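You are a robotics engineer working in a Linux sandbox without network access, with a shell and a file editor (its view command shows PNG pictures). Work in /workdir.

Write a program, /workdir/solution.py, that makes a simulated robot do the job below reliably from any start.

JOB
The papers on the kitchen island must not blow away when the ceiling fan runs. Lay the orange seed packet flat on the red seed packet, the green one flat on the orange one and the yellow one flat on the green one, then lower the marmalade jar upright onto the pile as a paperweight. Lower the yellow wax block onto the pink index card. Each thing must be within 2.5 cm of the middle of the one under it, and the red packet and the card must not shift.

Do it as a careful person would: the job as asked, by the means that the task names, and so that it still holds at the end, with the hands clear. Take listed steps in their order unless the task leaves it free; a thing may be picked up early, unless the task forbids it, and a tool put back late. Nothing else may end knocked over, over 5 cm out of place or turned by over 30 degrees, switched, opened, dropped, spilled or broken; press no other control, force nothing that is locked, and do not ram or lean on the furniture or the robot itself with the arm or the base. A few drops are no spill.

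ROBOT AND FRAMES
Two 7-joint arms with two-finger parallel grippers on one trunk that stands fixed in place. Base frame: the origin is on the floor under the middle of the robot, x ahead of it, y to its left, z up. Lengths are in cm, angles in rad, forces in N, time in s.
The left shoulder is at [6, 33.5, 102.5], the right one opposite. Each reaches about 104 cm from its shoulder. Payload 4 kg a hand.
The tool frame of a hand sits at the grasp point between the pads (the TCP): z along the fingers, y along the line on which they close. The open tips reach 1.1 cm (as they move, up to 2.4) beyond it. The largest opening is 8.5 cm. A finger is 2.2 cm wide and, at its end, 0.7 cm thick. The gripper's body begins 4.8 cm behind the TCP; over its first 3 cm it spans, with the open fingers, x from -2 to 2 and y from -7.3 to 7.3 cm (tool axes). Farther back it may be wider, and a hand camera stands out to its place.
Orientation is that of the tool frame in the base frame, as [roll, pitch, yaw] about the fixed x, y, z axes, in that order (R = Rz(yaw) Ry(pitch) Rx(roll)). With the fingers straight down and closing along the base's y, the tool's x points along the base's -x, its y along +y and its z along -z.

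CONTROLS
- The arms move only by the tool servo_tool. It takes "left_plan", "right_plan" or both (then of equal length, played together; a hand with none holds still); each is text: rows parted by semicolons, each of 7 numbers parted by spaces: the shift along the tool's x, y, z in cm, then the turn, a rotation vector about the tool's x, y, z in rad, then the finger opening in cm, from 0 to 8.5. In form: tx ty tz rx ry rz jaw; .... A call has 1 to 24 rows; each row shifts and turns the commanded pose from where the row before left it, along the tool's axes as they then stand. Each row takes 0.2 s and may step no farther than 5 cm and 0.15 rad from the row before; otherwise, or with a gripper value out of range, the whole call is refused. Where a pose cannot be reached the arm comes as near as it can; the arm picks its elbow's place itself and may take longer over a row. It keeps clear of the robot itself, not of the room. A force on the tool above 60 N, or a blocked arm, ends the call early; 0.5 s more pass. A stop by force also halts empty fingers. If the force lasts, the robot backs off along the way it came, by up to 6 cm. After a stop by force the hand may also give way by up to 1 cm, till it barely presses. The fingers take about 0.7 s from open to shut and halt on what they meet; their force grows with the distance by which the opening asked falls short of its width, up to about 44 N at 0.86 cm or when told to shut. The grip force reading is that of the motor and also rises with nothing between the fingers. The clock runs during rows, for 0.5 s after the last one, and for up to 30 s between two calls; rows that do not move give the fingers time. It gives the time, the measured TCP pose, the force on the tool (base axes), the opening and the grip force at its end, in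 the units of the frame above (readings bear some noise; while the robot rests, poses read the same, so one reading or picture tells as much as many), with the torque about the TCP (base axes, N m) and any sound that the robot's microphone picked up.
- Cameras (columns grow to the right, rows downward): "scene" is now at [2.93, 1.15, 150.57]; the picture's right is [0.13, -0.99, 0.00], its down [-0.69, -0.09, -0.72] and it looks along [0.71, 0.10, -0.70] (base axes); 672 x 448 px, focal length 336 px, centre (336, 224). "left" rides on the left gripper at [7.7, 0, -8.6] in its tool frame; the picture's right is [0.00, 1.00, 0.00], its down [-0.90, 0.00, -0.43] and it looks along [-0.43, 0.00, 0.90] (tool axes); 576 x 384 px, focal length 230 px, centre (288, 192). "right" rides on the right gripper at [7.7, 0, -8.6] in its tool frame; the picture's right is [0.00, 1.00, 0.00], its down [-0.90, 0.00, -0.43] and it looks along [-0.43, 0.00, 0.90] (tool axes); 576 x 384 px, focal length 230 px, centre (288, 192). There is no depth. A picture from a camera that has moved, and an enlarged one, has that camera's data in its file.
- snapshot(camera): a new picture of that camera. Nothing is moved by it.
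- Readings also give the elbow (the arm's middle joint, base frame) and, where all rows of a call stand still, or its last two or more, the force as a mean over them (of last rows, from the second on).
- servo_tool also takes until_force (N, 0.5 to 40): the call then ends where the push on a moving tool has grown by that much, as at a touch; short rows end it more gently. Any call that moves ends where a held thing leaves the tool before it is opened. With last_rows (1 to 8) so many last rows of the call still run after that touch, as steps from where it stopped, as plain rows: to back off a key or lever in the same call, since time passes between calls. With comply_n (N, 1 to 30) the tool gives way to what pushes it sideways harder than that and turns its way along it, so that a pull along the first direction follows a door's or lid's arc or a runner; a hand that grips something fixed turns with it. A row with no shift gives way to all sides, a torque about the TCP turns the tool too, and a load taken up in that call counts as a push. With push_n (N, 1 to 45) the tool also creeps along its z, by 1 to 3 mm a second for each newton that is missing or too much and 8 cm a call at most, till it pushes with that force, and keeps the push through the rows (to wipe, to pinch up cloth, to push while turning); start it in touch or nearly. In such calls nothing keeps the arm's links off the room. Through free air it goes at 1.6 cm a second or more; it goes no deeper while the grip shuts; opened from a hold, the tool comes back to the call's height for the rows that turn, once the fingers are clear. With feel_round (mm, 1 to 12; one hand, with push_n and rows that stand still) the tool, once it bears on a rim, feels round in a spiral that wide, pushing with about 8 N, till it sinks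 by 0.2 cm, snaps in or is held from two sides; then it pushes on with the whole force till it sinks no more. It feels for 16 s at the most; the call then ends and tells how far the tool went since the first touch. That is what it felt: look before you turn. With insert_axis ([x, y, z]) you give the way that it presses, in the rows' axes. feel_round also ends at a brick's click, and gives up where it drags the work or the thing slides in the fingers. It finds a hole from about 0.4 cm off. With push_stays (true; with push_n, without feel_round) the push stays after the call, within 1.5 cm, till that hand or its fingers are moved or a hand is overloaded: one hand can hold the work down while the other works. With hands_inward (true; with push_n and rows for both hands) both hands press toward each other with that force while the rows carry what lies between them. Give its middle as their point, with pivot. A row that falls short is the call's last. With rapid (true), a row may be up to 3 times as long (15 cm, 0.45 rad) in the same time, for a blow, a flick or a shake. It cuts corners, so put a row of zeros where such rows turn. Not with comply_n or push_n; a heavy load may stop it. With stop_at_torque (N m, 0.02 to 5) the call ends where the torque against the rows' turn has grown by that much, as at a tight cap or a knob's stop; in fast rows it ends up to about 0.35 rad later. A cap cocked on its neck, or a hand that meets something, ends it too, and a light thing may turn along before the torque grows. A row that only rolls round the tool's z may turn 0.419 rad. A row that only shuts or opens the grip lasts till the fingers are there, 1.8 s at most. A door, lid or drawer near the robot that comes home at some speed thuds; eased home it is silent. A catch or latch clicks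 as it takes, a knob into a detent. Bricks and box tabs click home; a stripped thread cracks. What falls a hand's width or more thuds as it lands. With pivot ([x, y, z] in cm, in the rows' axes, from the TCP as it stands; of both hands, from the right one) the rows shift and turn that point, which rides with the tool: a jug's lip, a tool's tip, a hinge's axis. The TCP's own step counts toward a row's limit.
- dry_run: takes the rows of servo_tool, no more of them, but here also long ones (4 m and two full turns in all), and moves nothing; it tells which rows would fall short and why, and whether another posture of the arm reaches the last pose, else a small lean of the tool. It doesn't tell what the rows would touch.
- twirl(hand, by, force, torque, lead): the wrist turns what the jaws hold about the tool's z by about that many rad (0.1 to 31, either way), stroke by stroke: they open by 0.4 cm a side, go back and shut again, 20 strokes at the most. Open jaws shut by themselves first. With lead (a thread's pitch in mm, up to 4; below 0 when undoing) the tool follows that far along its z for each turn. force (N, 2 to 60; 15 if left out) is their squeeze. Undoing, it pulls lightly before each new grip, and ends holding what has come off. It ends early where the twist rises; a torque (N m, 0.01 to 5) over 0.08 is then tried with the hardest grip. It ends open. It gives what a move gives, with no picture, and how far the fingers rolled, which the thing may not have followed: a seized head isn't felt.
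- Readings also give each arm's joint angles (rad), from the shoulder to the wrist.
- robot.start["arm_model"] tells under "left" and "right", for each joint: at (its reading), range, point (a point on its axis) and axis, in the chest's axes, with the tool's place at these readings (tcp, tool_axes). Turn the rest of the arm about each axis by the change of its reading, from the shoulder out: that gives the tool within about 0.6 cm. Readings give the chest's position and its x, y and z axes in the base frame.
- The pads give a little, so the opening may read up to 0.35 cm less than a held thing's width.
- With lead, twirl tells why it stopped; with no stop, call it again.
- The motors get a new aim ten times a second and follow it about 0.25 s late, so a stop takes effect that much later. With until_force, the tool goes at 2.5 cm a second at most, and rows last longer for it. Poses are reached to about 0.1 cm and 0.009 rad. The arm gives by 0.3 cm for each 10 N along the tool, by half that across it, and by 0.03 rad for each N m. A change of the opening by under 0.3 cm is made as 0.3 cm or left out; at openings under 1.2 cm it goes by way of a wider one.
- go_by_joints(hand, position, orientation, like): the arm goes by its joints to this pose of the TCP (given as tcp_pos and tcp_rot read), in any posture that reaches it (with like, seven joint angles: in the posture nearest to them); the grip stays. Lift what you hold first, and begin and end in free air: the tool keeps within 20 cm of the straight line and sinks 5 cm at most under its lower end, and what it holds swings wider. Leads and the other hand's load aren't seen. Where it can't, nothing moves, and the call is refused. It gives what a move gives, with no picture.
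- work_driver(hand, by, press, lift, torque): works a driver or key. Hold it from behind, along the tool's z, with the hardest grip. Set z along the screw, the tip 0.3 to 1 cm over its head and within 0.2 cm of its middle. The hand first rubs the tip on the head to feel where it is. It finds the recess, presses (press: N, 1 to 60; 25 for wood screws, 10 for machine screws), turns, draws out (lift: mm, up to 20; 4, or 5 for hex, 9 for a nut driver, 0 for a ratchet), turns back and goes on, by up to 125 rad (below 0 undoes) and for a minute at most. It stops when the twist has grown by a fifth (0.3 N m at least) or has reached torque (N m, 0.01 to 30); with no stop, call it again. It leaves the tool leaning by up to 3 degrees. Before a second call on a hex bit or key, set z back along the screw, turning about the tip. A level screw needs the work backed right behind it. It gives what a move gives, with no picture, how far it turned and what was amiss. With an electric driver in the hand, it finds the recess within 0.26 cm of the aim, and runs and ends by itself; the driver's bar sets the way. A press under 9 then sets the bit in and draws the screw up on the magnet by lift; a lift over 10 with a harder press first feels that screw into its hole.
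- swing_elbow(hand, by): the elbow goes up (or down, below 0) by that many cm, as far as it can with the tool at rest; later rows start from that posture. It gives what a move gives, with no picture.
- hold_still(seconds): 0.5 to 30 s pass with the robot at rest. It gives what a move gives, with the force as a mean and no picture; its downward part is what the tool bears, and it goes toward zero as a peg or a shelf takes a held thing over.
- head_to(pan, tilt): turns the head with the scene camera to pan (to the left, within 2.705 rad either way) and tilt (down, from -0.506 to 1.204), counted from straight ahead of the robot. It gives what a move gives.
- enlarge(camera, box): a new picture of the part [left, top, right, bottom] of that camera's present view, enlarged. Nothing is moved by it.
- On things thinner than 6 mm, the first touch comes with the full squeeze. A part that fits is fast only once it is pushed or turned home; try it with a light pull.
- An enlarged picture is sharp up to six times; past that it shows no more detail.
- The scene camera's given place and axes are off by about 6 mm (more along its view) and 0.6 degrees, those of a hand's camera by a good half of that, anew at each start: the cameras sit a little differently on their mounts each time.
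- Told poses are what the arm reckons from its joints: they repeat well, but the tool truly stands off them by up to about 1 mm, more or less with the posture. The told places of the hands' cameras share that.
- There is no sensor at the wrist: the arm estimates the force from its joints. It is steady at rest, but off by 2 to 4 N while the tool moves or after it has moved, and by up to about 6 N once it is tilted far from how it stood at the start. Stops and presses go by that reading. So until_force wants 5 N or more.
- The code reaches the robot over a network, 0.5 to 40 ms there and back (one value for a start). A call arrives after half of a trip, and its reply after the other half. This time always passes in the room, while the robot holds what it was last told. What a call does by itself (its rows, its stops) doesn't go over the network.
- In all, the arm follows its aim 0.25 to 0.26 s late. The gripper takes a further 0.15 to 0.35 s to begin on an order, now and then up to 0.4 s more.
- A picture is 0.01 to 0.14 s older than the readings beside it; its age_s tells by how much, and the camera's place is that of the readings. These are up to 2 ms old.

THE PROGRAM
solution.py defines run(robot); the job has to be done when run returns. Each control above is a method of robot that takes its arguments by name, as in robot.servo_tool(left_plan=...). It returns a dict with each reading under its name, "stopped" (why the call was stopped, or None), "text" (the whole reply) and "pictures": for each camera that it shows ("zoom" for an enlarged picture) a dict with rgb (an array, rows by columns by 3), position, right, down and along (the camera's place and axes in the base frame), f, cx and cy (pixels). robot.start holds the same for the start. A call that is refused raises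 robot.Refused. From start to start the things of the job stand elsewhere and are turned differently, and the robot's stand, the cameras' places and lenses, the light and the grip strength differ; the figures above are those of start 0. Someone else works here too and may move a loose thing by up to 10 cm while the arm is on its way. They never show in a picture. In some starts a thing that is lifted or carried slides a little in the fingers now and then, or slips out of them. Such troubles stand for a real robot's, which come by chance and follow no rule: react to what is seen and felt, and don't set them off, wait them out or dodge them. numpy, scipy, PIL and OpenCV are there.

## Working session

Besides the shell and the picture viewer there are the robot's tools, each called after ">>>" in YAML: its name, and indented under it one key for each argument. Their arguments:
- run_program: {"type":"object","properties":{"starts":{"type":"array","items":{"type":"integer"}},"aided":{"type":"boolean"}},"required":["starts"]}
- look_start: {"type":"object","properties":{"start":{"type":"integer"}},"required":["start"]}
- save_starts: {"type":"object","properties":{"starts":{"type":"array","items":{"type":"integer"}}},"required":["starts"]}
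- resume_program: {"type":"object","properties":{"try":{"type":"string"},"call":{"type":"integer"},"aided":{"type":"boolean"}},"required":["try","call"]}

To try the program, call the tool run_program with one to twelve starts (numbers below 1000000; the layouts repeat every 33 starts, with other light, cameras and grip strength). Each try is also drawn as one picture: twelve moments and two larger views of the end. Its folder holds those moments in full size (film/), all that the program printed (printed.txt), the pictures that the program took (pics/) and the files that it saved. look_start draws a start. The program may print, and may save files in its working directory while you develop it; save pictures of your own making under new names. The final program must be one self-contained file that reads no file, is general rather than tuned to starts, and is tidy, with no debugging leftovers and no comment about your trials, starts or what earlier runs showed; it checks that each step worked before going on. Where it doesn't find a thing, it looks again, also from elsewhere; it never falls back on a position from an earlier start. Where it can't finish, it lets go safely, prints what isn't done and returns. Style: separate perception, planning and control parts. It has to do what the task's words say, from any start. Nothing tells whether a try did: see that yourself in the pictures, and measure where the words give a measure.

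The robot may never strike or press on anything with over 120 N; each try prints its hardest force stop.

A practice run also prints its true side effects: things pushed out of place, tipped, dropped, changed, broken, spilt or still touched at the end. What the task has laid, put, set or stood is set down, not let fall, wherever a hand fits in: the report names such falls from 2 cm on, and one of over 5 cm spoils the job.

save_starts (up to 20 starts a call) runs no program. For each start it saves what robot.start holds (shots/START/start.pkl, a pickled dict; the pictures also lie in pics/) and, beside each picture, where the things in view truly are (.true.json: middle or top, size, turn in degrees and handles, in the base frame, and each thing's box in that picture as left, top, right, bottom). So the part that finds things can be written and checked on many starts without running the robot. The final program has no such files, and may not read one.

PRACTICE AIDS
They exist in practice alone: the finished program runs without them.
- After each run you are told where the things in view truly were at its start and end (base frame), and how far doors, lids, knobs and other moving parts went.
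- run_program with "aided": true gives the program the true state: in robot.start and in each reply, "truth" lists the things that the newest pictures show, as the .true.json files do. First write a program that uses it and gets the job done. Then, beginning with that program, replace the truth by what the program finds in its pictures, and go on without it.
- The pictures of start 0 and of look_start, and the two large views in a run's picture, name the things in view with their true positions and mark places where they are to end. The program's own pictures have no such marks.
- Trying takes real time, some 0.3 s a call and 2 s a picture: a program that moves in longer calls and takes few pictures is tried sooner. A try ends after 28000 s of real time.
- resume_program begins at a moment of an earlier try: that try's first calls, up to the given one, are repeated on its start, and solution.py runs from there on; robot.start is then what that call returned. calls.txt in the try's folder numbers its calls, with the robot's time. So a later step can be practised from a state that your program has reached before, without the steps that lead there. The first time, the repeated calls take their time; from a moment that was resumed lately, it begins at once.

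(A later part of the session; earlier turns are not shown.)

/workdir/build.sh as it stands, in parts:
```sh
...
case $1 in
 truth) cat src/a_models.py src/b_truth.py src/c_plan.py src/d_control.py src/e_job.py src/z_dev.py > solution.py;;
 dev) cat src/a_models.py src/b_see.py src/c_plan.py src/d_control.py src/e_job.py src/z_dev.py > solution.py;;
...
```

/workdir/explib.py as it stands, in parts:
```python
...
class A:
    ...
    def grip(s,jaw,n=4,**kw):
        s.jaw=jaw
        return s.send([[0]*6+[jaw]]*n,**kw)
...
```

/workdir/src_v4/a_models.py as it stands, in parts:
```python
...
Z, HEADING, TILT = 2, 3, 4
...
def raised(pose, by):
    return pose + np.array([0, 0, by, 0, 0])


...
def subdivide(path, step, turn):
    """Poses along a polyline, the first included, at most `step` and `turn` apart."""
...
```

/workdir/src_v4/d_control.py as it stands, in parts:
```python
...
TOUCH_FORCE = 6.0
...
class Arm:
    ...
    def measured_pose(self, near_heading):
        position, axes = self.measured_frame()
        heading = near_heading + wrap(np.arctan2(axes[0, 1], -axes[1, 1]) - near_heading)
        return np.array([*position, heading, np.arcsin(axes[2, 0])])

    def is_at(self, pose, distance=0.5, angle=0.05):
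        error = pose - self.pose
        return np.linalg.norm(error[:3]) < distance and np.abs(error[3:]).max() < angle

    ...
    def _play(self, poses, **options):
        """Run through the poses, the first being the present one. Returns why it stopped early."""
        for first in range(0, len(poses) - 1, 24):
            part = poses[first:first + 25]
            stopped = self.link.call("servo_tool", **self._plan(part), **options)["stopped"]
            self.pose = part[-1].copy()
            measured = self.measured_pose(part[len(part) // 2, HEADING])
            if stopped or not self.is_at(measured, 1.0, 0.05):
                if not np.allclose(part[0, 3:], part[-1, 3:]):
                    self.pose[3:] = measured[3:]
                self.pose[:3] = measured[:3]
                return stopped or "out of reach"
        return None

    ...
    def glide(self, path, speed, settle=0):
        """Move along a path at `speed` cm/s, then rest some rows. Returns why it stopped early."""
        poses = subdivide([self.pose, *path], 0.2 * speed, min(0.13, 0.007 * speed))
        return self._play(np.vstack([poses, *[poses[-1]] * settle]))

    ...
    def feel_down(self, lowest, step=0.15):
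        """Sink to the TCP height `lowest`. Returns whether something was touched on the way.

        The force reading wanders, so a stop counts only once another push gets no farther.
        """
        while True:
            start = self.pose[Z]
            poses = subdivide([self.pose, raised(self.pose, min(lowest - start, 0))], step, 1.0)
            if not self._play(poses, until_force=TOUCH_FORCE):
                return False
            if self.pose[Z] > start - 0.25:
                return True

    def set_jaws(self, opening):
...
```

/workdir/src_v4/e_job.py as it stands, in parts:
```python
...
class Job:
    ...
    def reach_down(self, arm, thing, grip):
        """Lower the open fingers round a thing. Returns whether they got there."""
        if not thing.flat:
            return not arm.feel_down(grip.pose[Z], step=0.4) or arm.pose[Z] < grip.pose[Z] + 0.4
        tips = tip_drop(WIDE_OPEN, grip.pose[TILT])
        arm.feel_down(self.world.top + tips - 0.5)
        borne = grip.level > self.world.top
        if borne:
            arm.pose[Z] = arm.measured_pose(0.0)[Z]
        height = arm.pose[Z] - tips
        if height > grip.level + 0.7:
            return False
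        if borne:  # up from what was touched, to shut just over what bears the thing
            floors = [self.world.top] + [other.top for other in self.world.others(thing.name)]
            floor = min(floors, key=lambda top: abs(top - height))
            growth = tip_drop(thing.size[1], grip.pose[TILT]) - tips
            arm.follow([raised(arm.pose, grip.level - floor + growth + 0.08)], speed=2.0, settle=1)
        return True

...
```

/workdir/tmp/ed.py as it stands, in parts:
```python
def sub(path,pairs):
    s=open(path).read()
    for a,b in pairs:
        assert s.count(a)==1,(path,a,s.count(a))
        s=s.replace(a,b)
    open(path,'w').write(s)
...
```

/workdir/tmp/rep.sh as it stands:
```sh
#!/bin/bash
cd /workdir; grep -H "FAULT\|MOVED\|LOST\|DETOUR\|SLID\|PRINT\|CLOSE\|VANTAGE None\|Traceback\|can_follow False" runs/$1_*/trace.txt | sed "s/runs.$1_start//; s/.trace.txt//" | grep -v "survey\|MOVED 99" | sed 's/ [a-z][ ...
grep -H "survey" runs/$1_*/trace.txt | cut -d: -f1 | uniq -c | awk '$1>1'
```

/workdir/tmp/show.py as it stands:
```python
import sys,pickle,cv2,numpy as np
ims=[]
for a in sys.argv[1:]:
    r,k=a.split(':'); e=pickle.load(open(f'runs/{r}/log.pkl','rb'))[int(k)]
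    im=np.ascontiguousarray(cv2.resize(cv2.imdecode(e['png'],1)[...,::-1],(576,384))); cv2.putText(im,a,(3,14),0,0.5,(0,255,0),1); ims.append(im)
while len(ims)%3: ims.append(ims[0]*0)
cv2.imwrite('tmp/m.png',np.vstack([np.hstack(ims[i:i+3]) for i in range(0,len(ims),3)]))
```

```bash
cd /workdir; cat runs/0{16,19,20,21,22}_*/trace.txt | grep feel_down | awk '{print $3}' | sort | uniq -c; grep -H "feel_down False" runs/0{16,19,20,21,22}_*/trace.txt | sed 's/runs.//; s/.trace.txt//' | cut -c1-150 | awk '{ if ($9+0<4) print }' | head -60; sed -n '/ADVANCE yellow/,$p' runs/022_start209/trace.txt | cut -c1-170 | grep -v jump | sed -n 18,60p
```

```text
    175 False
    466 True
016_start124: 202.2 feel_down False low 2.79 l (49.51 -31.35 2.79 h-57 t25) err [0.04 0.   0.04] F [-0.4, -0.4, -1.6] w 8.50 g 0
016_start133: 138.1 feel_down False low 1.04 r (82.50 -7.75 1.04 h-0 t30) err [0.   0.01 0.47] F [-2.2, 0.0, 7.5] w 8.52 g 1
016_start133: 177.8 feel_down False low 6.58 l (87.06 3.90 6.58 h-30 t45) err [ 0.04  0.01 -0.16] F [0.3, -0.5, 0.6] w 8.52 g 0
016_start133: 233.1 feel_down False low 2.59 r (59.55 -35.77 2.59 h-24 t0) err [ 0.02 -0.03 -0.02] F [-0.7, -0.2, 0.5] w 8.52 g 0
016_start137: 218.1 feel_down False low 2.82 r (73.97 -12.56 2.82 h-16 t15) err [-0.02 -0.03  0.02] F [-0.1, 0.6, 1.4] w 8.52 g 0
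016_start138: 117.2 feel_down False low 1.09 r (84.20 -0.97 1.09 h0 t35) err [ 0.07 -0.    0.27] F [0.7, 1.3, 1.8] w 8.50 g 1
016_start138: 205.9 feel_down False low 2.83 r (71.67 -8.81 2.83 h53 t15) err [ 0.01  0.04 -0.02] F [-0.4, 0.6, -0.9] w 8.47 g 0
016_start139: 226.3 feel_down False low 2.83 r (75.39 -40.65 2.83 h-73 t25) err [0.01 0.01 0.04] F [1.7, 2.7, -0.8] w 8.51 g 0
016_start139: 245.3 feel_down False low 2.70 r (74.97 -24.30 2.70 h11 t10) err [ 0.05 -0.   -0.09] F [0.9, 1.2, -1.8] w 8.51 g 0
016_start140: 219.1 feel_down False low 2.68 r (75.48 -32.24 2.68 h40 t10) err [-0.03  0.01 -0.09] F [0.8, 0.2, 0.1] w 8.51 g 0
016_start142: 219.9 feel_down False low 2.87 r (83.76 -26.88 2.87 h41 t30) err [-0.01  0.04 -0.06] F [0.6, -0.5, 1.9] w 8.52 g 0
016_start143: 138.0 feel_down False low 1.03 r (91.61 -28.51 1.03 h-0 t40) err [0.06 0.04 0.45] F [-1.5, -0.5, 3.5] w 8.56 g 1
016_start143: 157.2 feel_down False low 1.01 r (78.14 -16.52 1.01 h-0 t35) err [0.09 0.04 0.5 ] F [-1.2, -0.7, 4.0] w 8.56 g 1
016_start143: 286.8 feel_down False low 2.69 r (64.51 -23.60 2.69 h-6 t50) err [-0.08 -0.   -0.04] F [-0.6, -0.1, 0.2] w 8.47 g 0
016_start145: 132.7 feel_down False low 0.95 r (83.23 -21.16 0.95 h-0 t25) err [0.   0.   0.51] F [-2.6, -0.2, 5.9] w 8.53 g 1
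016_start145: 163.5 feel_down False low 6.53 r (86.92 -9.45 6.53 h15 t40) err [ 0.03  0.03 -0.04] F [0.0, -0.4, 0.6] w 8.48 g 0
016_start145: 220.6 feel_down False low 2.70 r (75.86 -34.15 2.70 h14 t10) err [-0.01  0.   -0.07] F [-0.4, -0.8, 0.4] w 8.53 g 0
016_start149: 115.8 feel_down False low 0.96 r (81.49 -3.98 0.96 h-0 t30) err [0.   0.01 0.51] F [-1.1, -0.8, 2.7] w 8.50 g 0
016_start149: 144.0 feel_down False low 6.50 r (87.38 -15.31 6.50 h15 t35) err [ 0.   -0.02 -0.07] F [0.6, -2.3, 0.0] w 8.46 g 0
016_start149: 193.2 feel_down False low 2.51 r (62.73 -11.64 2.51 h83 t0) err [-0.02 -0.04 -0.06] F [0.1, -1.6, 0.1] w 8.46 g 0
016_start150: 145.2 feel_down False low 1.06 l (76.87 -0.67 1.06 h-0 t30) err [ 0.07 -0.02  0.31] F [-0.1, 0.8, 3.7] w 8.51 g 1
016_start150: 167.9 feel_down False low 0.65 l (53.04 -7.72 0.65 h-12 t0) err [ 0.   -0.01  0.34] F [-3.2, 1.2, 6.8] w 8.51 g 1
016_start150: 186.1 feel_down False low 0.65 l (52.90 -5.81 0.65 h-12 t0) err [ 0.   -0.01  0.34] F [-1.0, 1.5, 4.2] w 8.51 g 0
016_start150: 341.3 feel_down False low 2.89 r (81.17 -16.09 2.89 h62 t35) err [ 0.02 -0.03 -0.04] F [-0.3, 0.9, 1.4] w 8.51 g 0
016_start151: 160.7 feel_down False low 6.51 l (66.62 2.34 6.51 h-30 t15) err [0.03 0.04 0.03] F [0.5, 0.4, 0.9] w 8.51 g 0
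016_start151: 251.8 feel_down False low 2.52 r (31.74 -37.03 2.52 h1 t0) err [ 0.01  0.01 -0.03] F [-0.1, -0.8, 1.3] w 8.51 g 0
019_start152: 267.1 feel_down False low 2.71 r (89.11 -21.76 2.71 h56 t50) err [-0.02  0.04 -0.06] F [1.2, -1.3, -1.8] w 8.53 g 0
019_start152: 283.4 feel_down False low 2.83 r (85.92 -23.23 2.83 h53 t35) err [-0.02  0.06 -0.02] F [-0.4, -0.8, 0.2] w 8.48 g 0
019_start153: 158.9 feel_down False low 6.53 r (78.04 -23.43 6.53 h0 t20) err [ 0.02 -0.03 -0.08] F [0.4, -0.2, 1.2] w 8.47 g 0
019_start153: 212.2 feel_down False low 2.54 r (47.05 -39.06 2.54 h48 t0) err [0.   0.01 0.  ] F [-0.6, 1.5, 0.5] w 8.51 g 0
019_start155: 200.9 feel_down False low 6.52 r (78.56 -14.42 6.52 h0 t25) err [ 0.    0.   -0.02] F [-0.8, -1.7, 1.5] w 8.51 g 0
019_start155: 255.2 feel_down False low 2.53 r (65.09 -15.46 2.53 h-71 t0) err [-0.01  0.02 -0.03] F [0.0, -1.0, 1.4] w 8.51 g 0
019_start156: 183.8 feel_down False low 2.78 r (73.97 -8.95 2.78 h47 t15) err [-0.04 -0.04 -0.05] F [0.2, 0.3, 0.9] w 8.51 g 0
019_start159: 129.5 feel_down False low 0.96 r (82.38 -14.15 0.96 h-0 t25) err [ 0.03 -0.03  0.42] F [-2.1, 0.6, 4.6] w 8.53 g 1
019_start159: 159.5 feel_down False low 6.54 r (82.59 2.38 6.54 h30 t40) err [ 0.03 -0.   -0.03] F [-1.6, 1.0, 2.2] w 8.53 g 0
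019_start159: 214.9 feel_down False low 2.77 r (58.74 -19.21 2.77 h-31 t15) err [ 0.05 -0.    0.  ] F [-1.4, -0.1, 1.6] w 8.53 g 0
019_start161: 187.5 feel_down False low 6.51 r (74.49 -7.73 6.51 h15 t20) err [ 0.04 -0.   -0.07] F [-1.1, 0.7, 0.7] w 8.48 g 0
019_start161: 229.8 feel_down False low 2.52 r (44.78 -30.81 2.52 h10 t0) err [-0.02  0.01 -0.01] F [-2.7, 0.5, -0.4] w 8.51 g 0
019_start162:  86.9 feel_down False low 0.94 r (75.33 0.44 0.94 h-0 t25) err [ 0.02 -0.    0.51] F [-3.0, 0.7, 3.5] w 8.50 g 2
019_start162: 146.9 feel_down False low 6.52 r (76.83 -32.96 6.52 h-0 t20) err [ 0.05  0.03 -0.09] F [-0.9, -0.1, -0.8] w 8.50 g 0
019_start162: 202.4 feel_down False low 2.69 r (70.63 -49.84 2.69 h-4 t10) err [-0.01  0.   -0.06] F [-1.1, 0.7, -0.6] w 8.47 g 0
019_start164: 204.4 feel_down False low 2.48 r (58.87 -21.42 2.48 h-58 t0) err [-0.02  0.02 -0.07] F [2.3, 0.4, -0.5] w 8.51 g 0
019_start165: 232.2 feel_down False low 2.64 r (62.19 -16.27 2.64 h12 t10) err [-0.    0.02 -0.05] F [-2.9, -0.7, -0.8] w 8.53 g 0
019_start168: 145.2 feel_down False low 1.09 l (68.39 -24.80 1.09 h-0 t45) err [0.02 0.01 0.5 ] F [-0.5, 1.8, 5.7] w 8.53 g 1
019_start168: 228.6 feel_down False low 2.86 r (83.23 -20.76 2.86 h63 t35) err [ 0.02 -0.01 -0.01] F [1.4, 2.3, 0.8] w 8.53 g 0
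019_start169: 194.6 feel_down False low 6.53 l (74.61 -1.98 6.53 h-15 t30) err [-0.05 -0.01  0.01] F [-2.3, 0.2, 1.6] w 8.52 g 0
019_start169: 248.3 feel_down False low 2.82 r (83.04 -28.77 2.82 h-54 t35) err [-0.    0.   -0.01] F [-1.0, 1.6, 0.4] w 8.52 g 0
020_start163: 187.8 feel_down False low 2.51 l (45.95 -16.93 2.51 h27 t0) err [ 0.02  0.02 -0.03] F [0.3, 0.8, -0.8] w 8.52 g 0
020_start196: 186.4 feel_down False low 2.55 l (45.94 -17.03 2.55 h27 t0) err [0.02 0.02 0.01] F [0.2, -0.2, -0.7] w 8.53 g 0
020_start200: 212.8 feel_down False low 2.80 r (80.93 -3.23 2.80 h18 t30) err [-0.02  0.02 -0.04] F [1.6, -1.1, 1.2] w 8.53 g 0
020_start201: 138.7 feel_down False low 1.02 l (60.32 -24.89 1.02 h-1 t35) err [ 0.03 -0.04  0.49] F [-0.8, 1.3, 4.7] w 8.53 g 2
020_start201: 224.0 feel_down False low 2.82 r (83.27 -20.78 2.82 h63 t35) err [ 0.03  0.06 -0.05] F [-0.8, -0.5, 0.6] w 8.53 g 0
020_start202: 155.1 feel_down False low 6.50 l (74.67 -1.99 6.50 h-15 t30) err [-0.04  0.01 -0.02] F [-0.9, -0.4, -0.1] w 8.47 g 0
020_start202: 214.3 feel_down False low 2.79 r (83.07 -28.99 2.79 h-53 t35) err [ 0.   -0.03 -0.02] F [-0.5, 0.6, 0.2] w 8.51 g 0
020_start203: 200.3 feel_down False low 2.76 r (73.98 -12.55 2.76 h-17 t15) err [ 0.02 -0.01 -0.02] F [-1.0, -1.6, 1.6] w 8.51 g 0
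020_start204: 116.6 feel_down False low 1.02 r (84.12 -0.94 1.02 h0 t35) err [0.13 0.03 0.5 ] F [0.1, -0.2, 7.7] w 8.52 g 0
020_start204: 208.6 feel_down False low 2.76 r (68.78 -2.13 2.76 h54 t15) err [0.01 0.04 0.01] F [0.7, 1.0, 0.6] w 8.49 g 0
020_start212: 214.2 feel_down False low 2.57 r (43.02 -27.22 2.57 h83 t0) err [-0.    0.02 -0.03] F [-1.5, 1.9, 1.4] w 8.51 g 0
020_start217: 213.7 feel_down False low 6.53 l (66.76 2.46 6.53 h-30 t15) err [-0.   -0.03  0.04] F [0.4, 0.8, 0.0] w 8.51 g 0
020_start217: 233.8 feel_down False low 6.53 l (66.56 2.90 6.53 h-30 t10) err [-0.06  0.03 -0.05] F [0.7, 0.3, -0.2] w 8.51 g 0
 230.6 look #40 r mar(0.2) wax*(0.4) ind*(0.3) red*(0.1) ora(0.2) gre*(0.3) yel*(0.2) MOVED 6.4 [ 76.91 -15.37] z0.0
 230.6 ADVANCE yellow packet | ora 0.14 z0.4 gre 0.36 z0.8 yel 22.56 z0.0 | [ 76.91 -15.37] [77.21  7.18]
 232.2 glide 1 r (68.19 -17.60 18.03 h14 t25) err [-0.01 -0.02 -0.07] F [-0.6, 0.0, -1.5] w 8.51 g 0 
 232.2 look #41 r mar(0.2) wax*(0.2) ind*(0.3) red*(0.1) ora(0.2) gre*(0.3) yel*(0.2)
 234.4 glide 1 r (76.94 -15.55 3.82 h-0 t35) err [-0.    0.03 -0.03] F [0.9, 0.4, -2.3] w 8.51 g 0 
 234.4 look #42 r mar(0.2) wax(0.2) ind*(0.3) red(0.1) ora(0.2) gre(0.3) yel*(0.1)
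 234.4 can_follow True 
 234.4 line_up yellow packet (77.01 -15.45 1.62 h-1 t35) cost 2.8 level 0.0
 235.6 glide 1 r (77.01 -15.45 3.82 h-1 t35) err [ 0.02  0.02 -0.  ] F [-0.7, 0.6, -1.3] w 8.51 g 0 
 241.8 feel_down True low 1.02 r (77.07 -15.43 1.54 h-1 t35) err [0. 0. 0.] F [-0.8, 1.5, -0.3] w 8.51 g 1
 243.9 set_jaws 6.8 r (77.07 -15.43 1.54 h-1 t35) err [-0.01 -0.06  0.33] F [-1.4, -0.2, 3.4] w 7.48 g 30
 244.8 glide 1 r (77.07 -15.43 3.74 h-1 t35) err [-0.01 -0.06 -0.02] F [0.8, 1.3, -1.5] w 7.48 g 30 
 244.8 look #43 r mar(0.2) wax(0.2) ind*(0.3) red(0.1) ora(0.2) gre(0.3) yel*(0.1)
 244.8 check_load yellow packet off [-0.11  0.02] turn 0 drop 1.84
 244.8 VANTAGE [-5.2 -3. ] share 0.55
 247.6 glide 2 r (73.12 2.65 5.27 h15 t35) err [-0.   -0.06 -0.04] F [1.5, 0.4, -2.0] w 7.48 g 30 
 247.6 look #44 r mar(0.2) wax(0.2) ind*(0.2) red(0.1) ora(0.2) gre*(0.2) yel*(0.1)
 247.6 check_load yellow packet off [-0.08  0.  ] turn 0 drop 1.84
 248.9 glide 2 r (77.32 7.10 5.31 h15 t35) err [0. 0. 0.] F [1.6, 0.2, -1.4] w 6.56 g 0 stopped in row 4 (right hand): the held thing left the tool; the commanded pose is
 248.9 PRINT Setback: the yellow packet slipped out of the fingers
 250.6 set_jaws 8.5 r (77.32 7.10 5.31 h15 t35) err [-0.01 -0.02  0.  ] F [1.7, 0.3, -0.9] w 8.51 g 0
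 251.9 glide 1 r (69.50 2.65 18.03 h30 t25) err [ 0.04 -0.12  0.03] F [-1.1, 0.8, -1.5] w 8.51 g 0 
 251.9 look #45 r mar(0.2) wax(0.2) ind*(0.2) red(0.1) ora(0.2) gre*(0.2) yel*(0.2) MOVED 1.5 [76.35  5.88] z1.2
 251.9 ADVANCE marmalade jar | ora 0.14 z0.4 gre 0.37 z0.8 yel 1.54 z1.2 mar 24.17 z0.0 | [90.19 25.7 ] [76.35  5.88]
 260.4 look #46 l mar*(0.1) wax(0.2) ind*(0.3) red(0.1) ora(0.2) gre(0.2) yel*(0.3)
 262.1 glide 1 l (90.10 26.03 12.94 h-0 t40) err [0.01 0.05 0.04] F [1.3, -2.9, 1.3] w 8.47 g 0 
 262.1 look #47 l mar*(0.1) wax(0.2) ind*(0.3) red(0.1) ora(0.2) gre(0.2) yel(0.3)
 262.1 can_follow True 
 262.1 line_up marmalade jar (90.07 26.06 6.53 h-0 t40) cost 2.5 level 6.5
 263.2 glide 1 l (90.07 26.06 12.94 h-0 t40) err [ 0.04  0.02 -0.01] F [1.4, -2.9, 0.9] w 8.47 g 0 
 267.1 feel_down False low 6.53 l (90.07 26.06 6.53 h-0 t40) err [ 0.05 -0.03 -0.01] F [2.3, -3.2, 0.4] w 8.47 g 0
 269.0 set_jaws 5.0 l (90.07 26.06 6.53 h-0 t40) err [0.05 0.01 0.01] F [1.8, -3.5, 0.3] w 6.64 g 30
 270.3 glide 3 l (90.07 26.06 8.73 h-0 t40) err [ 0.11  0.03 -0.04] F [1.9, -3.5, -2.8] w 6.64 g 31 
 270.3 look #48 l mar*(0.1) wax(0.2) ind*(0.3) red(0.1) ora(0.2) gre(0.2) yel(0.3)
 270.3 check_load marmalade jar off [-0.05 -0.  ] turn 0 drop 6.51
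 270.3 VANTAGE [-6.93  4.  ] share 0.51
 271.8 glide 3 l (89.16 25.67 10.34 h-0 t40) err [0.02 0.01 0.03] F [1.5, -3.4, -3.7] w 6.64 g 31 
 273.1 glide 3 l (86.43 24.51 10.34 h-0 t40) err [ 0.07  0.01 -0.05] F [1.9, -2.3, -2.6] w 6.64 g 31 
 274.4 glide 3 l (83.71 23.35 10.34 h-0 t40) err [ 0.1  -0.01 -0.02] F [2.1, -2.3, -2.6] w 6.64 g 30 
 275.7 glide 3 l (80.98 22.19 10.34 h-0 t40) err [ 0.05 -0.04 -0.09] F [2.7, -1.9, -3.7] w 6.64 g 31 
 277.0 glide 3 l (78.25 21.03 10.34 h-0 t40) err [ 0.09 -0.01 -0.09] F [1.6, -2.9, -3.8] w 6.64 g 31 
 278.3 glide 3 l (75.52 19.87 10.34 h-0 t40) err [ 0.1   0.01 -0.11] F [1.6, -3.7, -4.3] w 6.64 g 30 
 279.6 glide 3 l (72.79 18.72 10.34 h-0 t40) err [ 0.11 -0.04 -0.1 ] F [2.3, -2.8, -3.4] w 6.64 g 30 
```

```bash
cd /workdir; python3 - <<'E'
import sys; sys.path.insert(0,'tmp')
from ed import *
sub('src/d_control.py',[('''            if stopped or not self.is_at(measured, 1.0, 0.05):
''','''            if stopped or not (self.is_at(measured, 1.0, 0.05) or np.allclose(part, self.pose)):
'''),
('''        The force reading wanders, so a stop counts only once another push gets no farther.
        """
        while True:
            start = self.pose[Z]
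            poses = subdivide([self.pose, raised(self.pose, min(lowest - start, 0))], step, 1.0)
            if not self._play(poses, until_force=TOUCH_FORCE):
                return False
            if self.pose[Z] > start - 0.25:
                return True
''','''        The force reading wanders, so a stop counts only once another push gets no farther, and a
        touch too light for a stop shows in that the hand stays behind its aim.
        """
        while True:
            start = self.pose[Z]
            poses = subdivide([self.pose, raised(self.pose, min(lowest - start, 0))], step, 1.0)
            if not self._play(poses, until_force=TOUCH_FORCE):
                break
            if self.pose[Z] > start - 0.25:
                return True
        held_up = self.measured_pose(self.pose[HEADING])[Z] - self.pose[Z]
        if held_up < 0.22:
            return False
        self.glide([raised(self.pose, held_up)], speed=2.0, settle=1)
        return True
''')])
sub('src/e_job.py',[('''        borne = grip.level > self.world.top
        if borne:
            arm.pose[Z] = arm.measured_pose(0.0)[Z]
        height''','''        height'''),
("        if borne:  # up from what was touched, to shut just over what bears the thing","        if grip.level > self.world.top:  # up again, to shut just over what bears the thing")])
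E
awk 'length>100{print FILENAME": "FNR}' src/[acde]_*.py src/b_see.py; ./build.sh dev; sed -n '/def reach_down/,/def take/p' src/e_job.py
```

```text
1760 solution.py
    def reach_down(self, arm, thing, grip):
        """Lower the open fingers round a thing. Returns whether they got there."""
        if not thing.flat:
            return not arm.feel_down(grip.pose[Z], step=0.4) or arm.pose[Z] < grip.pose[Z] + 0.4
        tips = tip_drop(WIDE_OPEN, grip.pose[TILT])
        arm.feel_down(self.world.top + tips - 0.5)
        height = arm.pose[Z] - tips
        if height > grip.level + 0.7:
            return False
        if grip.level > self.world.top:  # up again, to shut just over what bears the thing
            floors = [self.world.top] + [other.top for other in self.world.others(thing.name)]
            floor = min(floors, key=lambda top: abs(top - height))
            growth = tip_drop(thing.size[1], grip.pose[TILT]) - tips
            arm.follow([raised(arm.pose, grip.level - floor + growth + 0.08)], speed=2.0, settle=1)
        return True

    def take(self, name, grip):
```

>>> run_program:
  starts: [209,218,219,220,221,222,224,225,226,227,228,230]

```text
start 209: the program ran to its end; ended at 278 s after 184 calls; force stops 0; side effects: none; picture: runs/023_start209/film.png
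truly, at the start (base frame, cm): carrot seed packet middle [69.9, 30.5, 88.2], turned -90.0 degrees; tomato seed packet middle [77.5, 7.3, 88.2], turned -2.0 degrees; bean seed packet middle [89.4, 40.5, 88.2], turned -90.0 degrees; corn seed packet middle [91.6, -28.5, 88.2], turned -90.0 degrees; marmalade jar middle [90.0, 25.9, 92.7], turned -101.0 degrees; beeswax block middle [64.5, -23.6, 89.3], turned -6.0 degrees; batch card middle [89.5, -0.5, 88.1], turned 83.0 degrees
truly, at the end (base frame, cm): carrot seed packet middle [77.8, 7.3, 88.6], turned -135.0 degrees; tomato seed packet middle [77.6, 7.3, 88.2], turned -2.0 degrees; bean seed packet middle [77.7, 7.4, 89.0], turned -135.0 degrees; corn seed packet middle [77.6, 7.2, 89.4], turned -76.0 degrees; marmalade jar middle [77.6, 7.2, 94.3], turned -101.0 degrees; beeswax block middle [89.6, -0.5, 89.5], turned 45.0 degrees; batch card middle [89.5, -0.5, 88.1], turned 83.0 degrees
Setback: the yellow packet slipped out of the fingers

start 218: the program ran to its end; ended at 294 s after 196 calls; force stops 0; side effects: none; picture: runs/023_start218/film.png
truly, at the start (base frame, cm): carrot seed packet middle [80.9, 35.0, 88.2], turned -90.0 degrees; tomato seed packet middle [69.0, 1.4, 88.2], turned 56.0 degrees; bean seed packet middle [67.7, 18.2, 88.2], turned -90.0 degrees; corn seed packet middle [78.1, -25.8, 88.2], turned -90.0 degrees; marmalade jar middle [85.4, 22.2, 92.7], turned -100.0 degrees; beeswax block middle [89.1, -21.8, 89.3], turned -117.0 degrees; batch card middle [69.2, -13.2, 88.1], turned -148.0 degrees
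truly, at the end (base frame, cm): carrot seed packet middle [68.9, 1.5, 88.6], turned -124.0 degrees; tomato seed packet middle [69.1, 1.3, 88.2], turned 56.0 degrees; bean seed packet middle [68.8, 1.7, 89.0], turned -125.0 degrees; corn seed packet middle [68.6, 1.8, 89.4], turned -90.0 degrees; marmalade jar middle [68.3, 2.0, 94.3], turned -103.0 degrees; beeswax block middle [69.3, -13.0, 89.5], turned -149.0 degrees; batch card middle [69.2, -13.2, 88.1], turned -148.0 degrees
Setback: the orange packet slipped out of the fingers
Setback: the yellow packet slipped out of the fingers

start 219: the program ran to its end; ended at 232 s after 165 calls; force stops 0; side effects: none; picture: runs/023_start219/film.png
truly, at the start (base frame, cm): carrot seed packet middle [54.4, 8.8, 88.2], turned -90.0 degrees; tomato seed packet middle [56.4, -1.3, 88.2], turned 98.0 degrees; bean seed packet middle [76.0, 17.2, 88.2], turned -90.0 degrees; corn seed packet middle [66.7, -31.5, 88.2], turned -90.0 degrees; marmalade jar middle [78.0, -23.4, 92.7], turned -150.0 degrees; beeswax block middle [47.0, -39.1, 89.3], turned 48.0 degrees; batch card middle [45.8, -22.5, 88.1], turned -143.0 degrees
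truly, at the end (base frame, cm): carrot seed packet middle [56.4, -1.4, 88.6], turned -82.0 degrees; tomato seed packet middle [56.5, -1.3, 88.2], turned 98.0 degrees; bean seed packet middle [56.2, -1.3, 89.0], turned -82.0 degrees; corn seed packet middle [56.0, -1.5, 89.4], turned -82.0 degrees; marmalade jar middle [56.1, -1.5, 94.3], turned -150.0 degrees; beeswax block middle [45.9, -22.5, 89.5], turned 38.0 degrees; batch card middle [45.8, -22.5, 88.1], turned -143.0 degrees

start 220: the program ran to its end; ended at 291 s after 204 calls; force stops 0; side effects: none; picture: runs/023_start220/film.png
truly, at the start (base frame, cm): carrot seed packet middle [62.6, 27.1, 88.2], turned -90.0 degrees; tomato seed packet middle [58.6, 12.1, 88.2], turned -64.0 degrees; bean seed packet middle [91.0, 29.2, 88.2], turned -90.0 degrees; corn seed packet middle [83.5, -24.3, 88.2], turned -90.0 degrees; marmalade jar middle [88.4, 2.3, 92.7], turned 34.0 degrees; beeswax block middle [69.5, -30.1, 89.3], turned 60.0 degrees; batch card middle [60.5, -12.3, 88.1], turned -105.0 degrees
truly, at the end (base frame, cm): carrot seed packet middle [58.6, 12.5, 88.6], turned -63.0 degrees; tomato seed packet middle [58.6, 12.1, 88.2], turned -64.0 degrees; bean seed packet middle [59.3, 11.5, 89.0], turned -63.0 degrees; corn seed packet middle [59.8, 11.1, 89.4], turned -63.0 degrees; marmalade jar middle [59.5, 11.1, 94.3], turned 34.0 degrees; beeswax block middle [60.4, -12.5, 89.5], turned 75.0 degrees; batch card middle [60.5, -12.3, 88.1], turned -105.0 degrees
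Setback: the orange packet slipped out of the fingers
Setback: the yellow packet slipped out of the fingers

start 221: the program ran to its end; ended at 247 s after 165 calls; force stops 0; side effects: none; picture: runs/023_start221/film.png
truly, at the start (base frame, cm): carrot seed packet middle [48.4, 25.8, 88.2], turned -90.0 degrees; tomato seed packet middle [52.6, 4.6, 88.2], turned 141.0 degrees; bean seed packet middle [60.8, 16.0, 88.2], turned -90.0 degrees; corn seed packet middle [71.9, -30.3, 88.2], turned -90.0 degrees; marmalade jar middle [78.5, -14.4, 92.7], turned -175.0 degrees; beeswax block middle [65.1, -15.5, 89.3], turned 108.0 degrees; batch card middle [48.8, -24.7, 88.1], turned -46.0 degrees
truly, at the end (base frame, cm): carrot seed packet middle [52.6, 4.6, 88.6], turned -38.0 degrees; tomato seed packet middle [52.7, 4.6, 88.2], turned 141.0 degrees; bean seed packet middle [52.5, 4.6, 89.0], turned -38.0 degrees; corn seed packet middle [52.5, 4.4, 89.4], turned -38.0 degrees; marmalade jar middle [52.4, 4.5, 94.3], turned -175.0 degrees; beeswax block middle [48.8, -24.6, 89.5], turned 134.0 degrees; batch card middle [48.8, -24.7, 88.1], turned -46.0 degrees

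start 222: the program ran to its end; ended at 264 s after 184 calls; force stops 0; side effects: none; picture: runs/023_start222/film.png
truly, at the start (base frame, cm): carrot seed packet middle [57.3, 36.1, 88.2], turned -90.0 degrees; tomato seed packet middle [53.4, 26.9, 88.2], turned -100.0 degrees; bean seed packet middle [80.1, 35.7, 88.2], turned -90.0 degrees; corn seed packet middle [77.3, 5.0, 88.2], turned -90.0 degrees; marmalade jar middle [71.9, 20.9, 92.7], turned -50.0 degrees; beeswax block middle [73.9, -9.0, 89.3], turned 47.0 degrees; batch card middle [58.5, 0.9, 88.1], turned -82.0 degrees
truly, at the end (base frame, cm): carrot seed packet middle [53.4, 26.9, 88.6], turned -100.0 degrees; tomato seed packet middle [53.5, 26.9, 88.2], turned -100.0 degrees; bean seed packet middle [53.2, 27.1, 89.0], turned -100.0 degrees; corn seed packet middle [52.9, 27.2, 89.4], turned -100.0 degrees; marmalade jar middle [53.2, 27.2, 94.3], turned -50.0 degrees; beeswax block middle [58.5, 0.8, 89.5], turned 99.0 degrees; batch card middle [58.5, 0.9, 88.1], turned -82.0 degrees
Setback: the green packet slipped out of the fingers
Setback: the marmalade jar slid down in the fingers

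start 224: the program ran to its end; ended at 234 s after 158 calls; force stops 0; side effects: none; picture: runs/023_start224/film.png
truly, at the start (base frame, cm): carrot seed packet middle [65.7, 28.7, 88.2], turned -90.0 degrees; tomato seed packet middle [57.5, 6.9, 88.2], turned -7.0 degrees; bean seed packet middle [78.3, 21.8, 88.2], turned -90.0 degrees; corn seed packet middle [77.3, -28.0, 88.2], turned -90.0 degrees; marmalade jar middle [69.0, 4.9, 92.7], turned -74.0 degrees; beeswax block middle [48.4, -26.0, 89.3], turned 69.0 degrees; batch card middle [63.4, -17.7, 88.1], turned -157.0 degrees
truly, at the end (base frame, cm): carrot seed packet middle [57.5, 6.9, 88.6], turned -150.0 degrees; tomato seed packet middle [57.6, 6.9, 88.2], turned -7.0 degrees; bean seed packet middle [57.5, 7.0, 89.0], turned -150.0 degrees; corn seed packet middle [57.4, 7.2, 89.4], turned -120.0 degrees; marmalade jar middle [57.4, 7.1, 94.3], turned -74.0 degrees; beeswax block middle [63.4, -17.8, 89.5], turned 23.0 degrees; batch card middle [63.4, -17.7, 88.1], turned -157.0 degrees

start 225: the program ran to its end; ended at 20 s after 8 calls; force stops 0; side effects: none; picture: runs/023_start225/film.png
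truly, at the start (base frame, cm): carrot seed packet middle [59.0, 21.7, 88.2], turned -90.0 degrees; tomato seed packet middle [56.7, -1.1, 88.2], turned 164.0 degrees; bean seed packet middle [72.6, 30.1, 88.2], turned -90.0 degrees; corn seed packet middle [82.4, -14.1, 88.2], turned -90.0 degrees; marmalade jar middle [82.6, 2.4, 92.7], turned 127.0 degrees; beeswax block middle [58.7, -19.1, 89.3], turned 149.0 degrees; batch card middle [70.5, -1.5, 88.1], turned -81.0 degrees
truly, at the end (base frame, cm): carrot seed packet middle [59.0, 21.7, 88.2], turned -90.0 degrees; tomato seed packet middle [56.7, -1.1, 88.2], turned 164.0 degrees; bean seed packet middle [72.6, 30.1, 88.2], turned -90.0 degrees; corn seed packet middle [82.4, -14.1, 88.2], turned -90.0 degrees; marmalade jar middle [82.6, 2.4, 92.7], turned 127.0 degrees; beeswax block middle [58.7, -19.1, 89.3], turned 149.0 degrees; batch card middle [70.5, -1.5, 88.1], turned -81.0 degrees
Giving up: the island is not to be found
Not done: the orange packet is not on the red packet
Not done: the green packet is not on the orange packet
Not done: the yellow packet is not on the green packet
Not done: the marmalade jar is not on the yellow packet
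Not done: the wax block is not on the index card

start 226: the program ran to its end; ended at 285 s after 191 calls; force stops 0; side effects: none; picture: runs/023_start226/film.png
truly, at the start (base frame, cm): carrot seed packet middle [71.6, 41.8, 88.2], turned -90.0 degrees; tomato seed packet middle [68.3, 13.7, 88.2], turned 97.0 degrees; bean seed packet middle [89.4, 41.7, 88.2], turned -90.0 degrees; corn seed packet middle [82.6, -21.8, 88.2], turned -90.0 degrees; marmalade jar middle [85.8, 32.6, 92.7], turned 94.0 degrees; beeswax block middle [60.4, -12.2, 89.3], turned -110.0 degrees; batch card middle [54.8, 4.7, 88.1], turned -64.0 degrees
truly, at the end (base frame, cm): carrot seed packet middle [68.3, 13.6, 88.6], turned -83.0 degrees; tomato seed packet middle [68.4, 13.7, 88.2], turned 97.0 degrees; bean seed packet middle [68.1, 13.7, 89.0], turned -84.0 degrees; corn seed packet middle [67.9, 13.5, 89.4], turned -84.0 degrees; marmalade jar middle [67.7, 13.5, 94.3], turned 94.0 degrees; beeswax block middle [54.9, 4.6, 89.5], turned -65.0 degrees; batch card middle [54.8, 4.7, 88.1], turned -64.0 degrees

start 227: the program ran to its end; ended at 267 s after 179 calls; force stops 0; side effects: none; picture: runs/023_start227/film.png
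truly, at the start (base frame, cm): carrot seed packet middle [48.8, 18.8, 88.2], turned -90.0 degrees; tomato seed packet middle [55.1, -5.5, 88.2], turned -31.0 degrees; bean seed packet middle [77.7, 20.8, 88.2], turned -90.0 degrees; corn seed packet middle [74.4, -47.2, 88.2], turned -90.0 degrees; marmalade jar middle [74.5, -7.7, 92.7], turned -94.0 degrees; beeswax block middle [44.8, -30.8, 89.3], turned 10.0 degrees; batch card middle [67.3, -31.7, 88.1], turned -88.0 degrees
truly, at the end (base frame, cm): carrot seed packet middle [55.1, -5.5, 88.6], turned -32.0 degrees; tomato seed packet middle [55.2, -5.5, 88.2], turned -31.0 degrees; bean seed packet middle [55.0, -5.5, 89.0], turned -32.0 degrees; corn seed packet middle [54.9, -5.8, 89.4], turned -32.0 degrees; marmalade jar middle [55.0, -5.8, 94.3], turned -93.0 degrees; beeswax block middle [67.3, -31.8, 89.5], turned 92.0 degrees; batch card middle [67.3, -31.7, 88.1], turned -88.0 degrees
Setback: the yellow packet slipped out of the fingers

start 228: the program ran to its end; ended at 272 s after 197 calls; force stops 0; side effects: none; picture: runs/023_start228/film.png
truly, at the start (base frame, cm): carrot seed packet middle [74.1, 9.2, 88.2], turned -90.0 degrees; tomato seed packet middle [48.0, 4.2, 88.2], turned -48.0 degrees; bean seed packet middle [75.3, 0.5, 88.2], turned -90.0 degrees; corn seed packet middle [64.4, -25.1, 88.2], turned -90.0 degrees; marmalade jar middle [76.9, -32.9, 92.7], turned -43.0 degrees; beeswax block middle [70.7, -49.8, 89.3], turned -4.0 degrees; batch card middle [50.0, -39.9, 88.1], turned 141.0 degrees
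truly, at the end (base frame, cm): carrot seed packet middle [48.1, 4.4, 88.6], turned -75.0 degrees; tomato seed packet middle [48.1, 4.2, 88.2], turned -48.0 degrees; bean seed packet middle [48.1, 4.4, 89.0], turned -75.0 degrees; corn seed packet middle [48.0, 4.1, 89.4], turned -75.0 degrees; marmalade jar middle [48.4, 4.2, 94.3], turned -36.0 degrees; beeswax block middle [50.0, -39.9, 89.5], turned -39.0 degrees; batch card middle [50.0, -39.9, 88.1], turned 141.0 degrees
Setback: the green packet slipped out of the fingers
Setback: the marmalade jar slid down in the fingers

start 230: the program ran to its end; ended at 236 s after 155 calls; force stops 0; side effects: none; picture: runs/023_start230/film.png
truly, at the start (base frame, cm): carrot seed packet middle [52.4, 41.6, 88.2], turned -90.0 degrees; tomato seed packet middle [57.3, 15.9, 88.2], turned -65.0 degrees; bean seed packet middle [64.3, 41.4, 88.2], turned -90.0 degrees; corn seed packet middle [75.1, -9.8, 88.2], turned -90.0 degrees; marmalade jar middle [70.2, 31.8, 92.7], turned 104.0 degrees; beeswax block middle [58.8, -21.4, 89.3], turned -58.0 degrees; batch card middle [57.2, 3.4, 88.1], turned 10.0 degrees
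truly, at the end (base frame, cm): carrot seed packet middle [57.3, 15.9, 88.6], turned -66.0 degrees; tomato seed packet middle [57.4, 15.9, 88.2], turned -65.0 degrees; bean seed packet middle [57.0, 15.9, 89.0], turned -67.0 degrees; corn seed packet middle [56.9, 15.8, 89.4], turned -67.0 degrees; marmalade jar middle [57.1, 15.8, 94.3], turned 105.0 degrees; beeswax block middle [57.1, 3.4, 89.5], turned -45.0 degrees; batch card middle [57.2, 3.4, 88.1], turned 10.0 degrees
```

```bash
cd /workdir; tmp/rep.sh 023; python3 tmp/show.py 023_start225:0 023_start225:1 023_start225:2; cat runs/023_start225/trace.txt; ls shots | wc -l; ls shots | tr '\n' ' '
```

```text
209:  61.6 look #11 l ora*(0.1) MOVED 6.9 [71.38 23.73] z0.1 
209: 143.8 PRINT Setback: the yellow packet slipped out of the fingers
209: 146.8 look #26 r yel*(0.2) MOVED 3.1 [ 81.4  -18.96] z0.1
218:  73.4 PRINT Setback: the orange packet slipped out of the fingers
218:  76.6 look #12 l ora*(0.2) MOVED 3.3 [72.   28.75] z0.0
218: 158.4 CLOSE 1.1 yellow packet (78.10 -25.79 1.26 h1 t15)
218: 159.3 CLOSE 1.1 yellow packet (78.10 -25.79 3.46 h1 t15)
218: 160.7 PRINT Setback: the yellow packet slipped out of the fingers
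218: 164.2 look #28 r yel*(0.2) MOVED 5.7 [ 77.85 -25.64] z0.0
218: 179.0 CLOSE 1.3 yellow packet (77.88 -25.89 1.29 h2 t15)
218: 180.0 CLOSE 1.4 yellow packet (77.88 -25.89 3.49 h2 t15)
220:  79.3 PRINT Setback: the orange packet slipped out of the fingers
220: 144.2 look #29 l gre*(0.2) MOVED 1.4 [59.23 11.29] z0.8
220: 169.4 PRINT Setback: the yellow packet slipped out of the fingers
220: 172.7 look #33 r yel*(0.2) MOVED 1.4 [57.42  5.75] z1.2
220: 259.3 look #47 r wax*(0.1) MOVED 7.1 [ 76.13 -32.31] z0.0 
222:  88.8 PRINT Setback: the green packet slipped out of the fingers
222:  92.3 look #16 l gre*(0.2) MOVED 6.3 [57.3  38.14] z0.0
222: 169.0 PRINT Setback: the marmalade jar slid down in the fingers
225:  20.1 PRINT Giving up: the island is not to be found
225:  20.1 PRINT Not done: the orange packet is not on the red packet
225:  20.1 PRINT Not done: the green packet is not on the orange packet
225:  20.1 PRINT Not done: the yellow packet is not on the green packet
225:  20.1 PRINT Not done: the marmalade jar is not on the yellow packet
225:  20.1 PRINT Not done: the wax block is not on the index card
226:  81.8 DETOUR ('marmalade jar', Goal(xy=array([86.37, 25.87]), z=np.float64(88.0010769327837), yaw=None))
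226: 116.9 look #21 l gre(LOST) 
226: 118.7 look #22 l gre*(0.2) MOVED 8.8 [80.67 40.64] z0.0 
227: 153.8 PRINT Setback: the yellow packet slipped out of the fingers
227: 157.0 look #27 r yel*(0.2) MOVED 3.1 [ 66.87 -46.93] z0.0
228:  94.2 PRINT Setback: the green packet slipped out of the fingers
228:  97.4 look #18 r gre*(0.2) MOVED 6.8 [66.57 -2.93] z0.1
228: 175.7 PRINT Setback: the marmalade jar slid down in the fingers
230: 204.7 look #33 r wax*(0.2) MOVED 7.2 [ 51.74 -19.87] z0.1 
      2 runs/023_start220/trace.txt
      2 runs/023_start227/trace.txt
   7.7 jump l (24.00 66.00 24.00 h57 t0) err [-0.02  0.    0.01] F [0.3, 0.5, 0.6] w 8.53 g 0
  15.6 jump r (24.00 -66.00 24.00 h-57 t0) err [ 0.02 -0.03  0.04] F [0.0, -1.7, -0.4] w 8.53 g 0
  20.1 PRINT Giving up: the island is not to be found
  20.1 PRINT Not done: the orange packet is not on the red packet
  20.1 PRINT Not done: the green packet is not on the orange packet
  20.1 PRINT Not done: the yellow packet is not on the green packet
  20.1 PRINT Not done: the marmalade jar is not on the yellow packet
  20.1 PRINT Not done: the wax block is not on the index card
  20.1 cpu 0 pics 3
120
0 1 10 1000 1001 1002 1003 1004 1005 1006 1007 1008 1009 1010 1011 1012 1013 1014 1015 1016 1017 1018 1019 1020 1021 1022 1023 1024 1025 1026 1027 1028 1029 1030 1031 1032 1033 1034 1035 1036 1037 1038 1039 1040 1041 1042 1043 1044 1045 1046 1047 1048 1049 1050 1051 1052 1053 1054 1055 1056 1057 1058 1059 1060 1061 1062 1063 1064 1065 1066 1067 1068 1069 1070 1071 1072 1073 1074 1075 1076 1077 1078 1079 11 12 13 14 15 16 17 18 19 2 20 21 22 23 24 25 26 27 28 29 3 30 31 32 33 34 35 36 37 38 39 4 5 6 7 8 9 
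```

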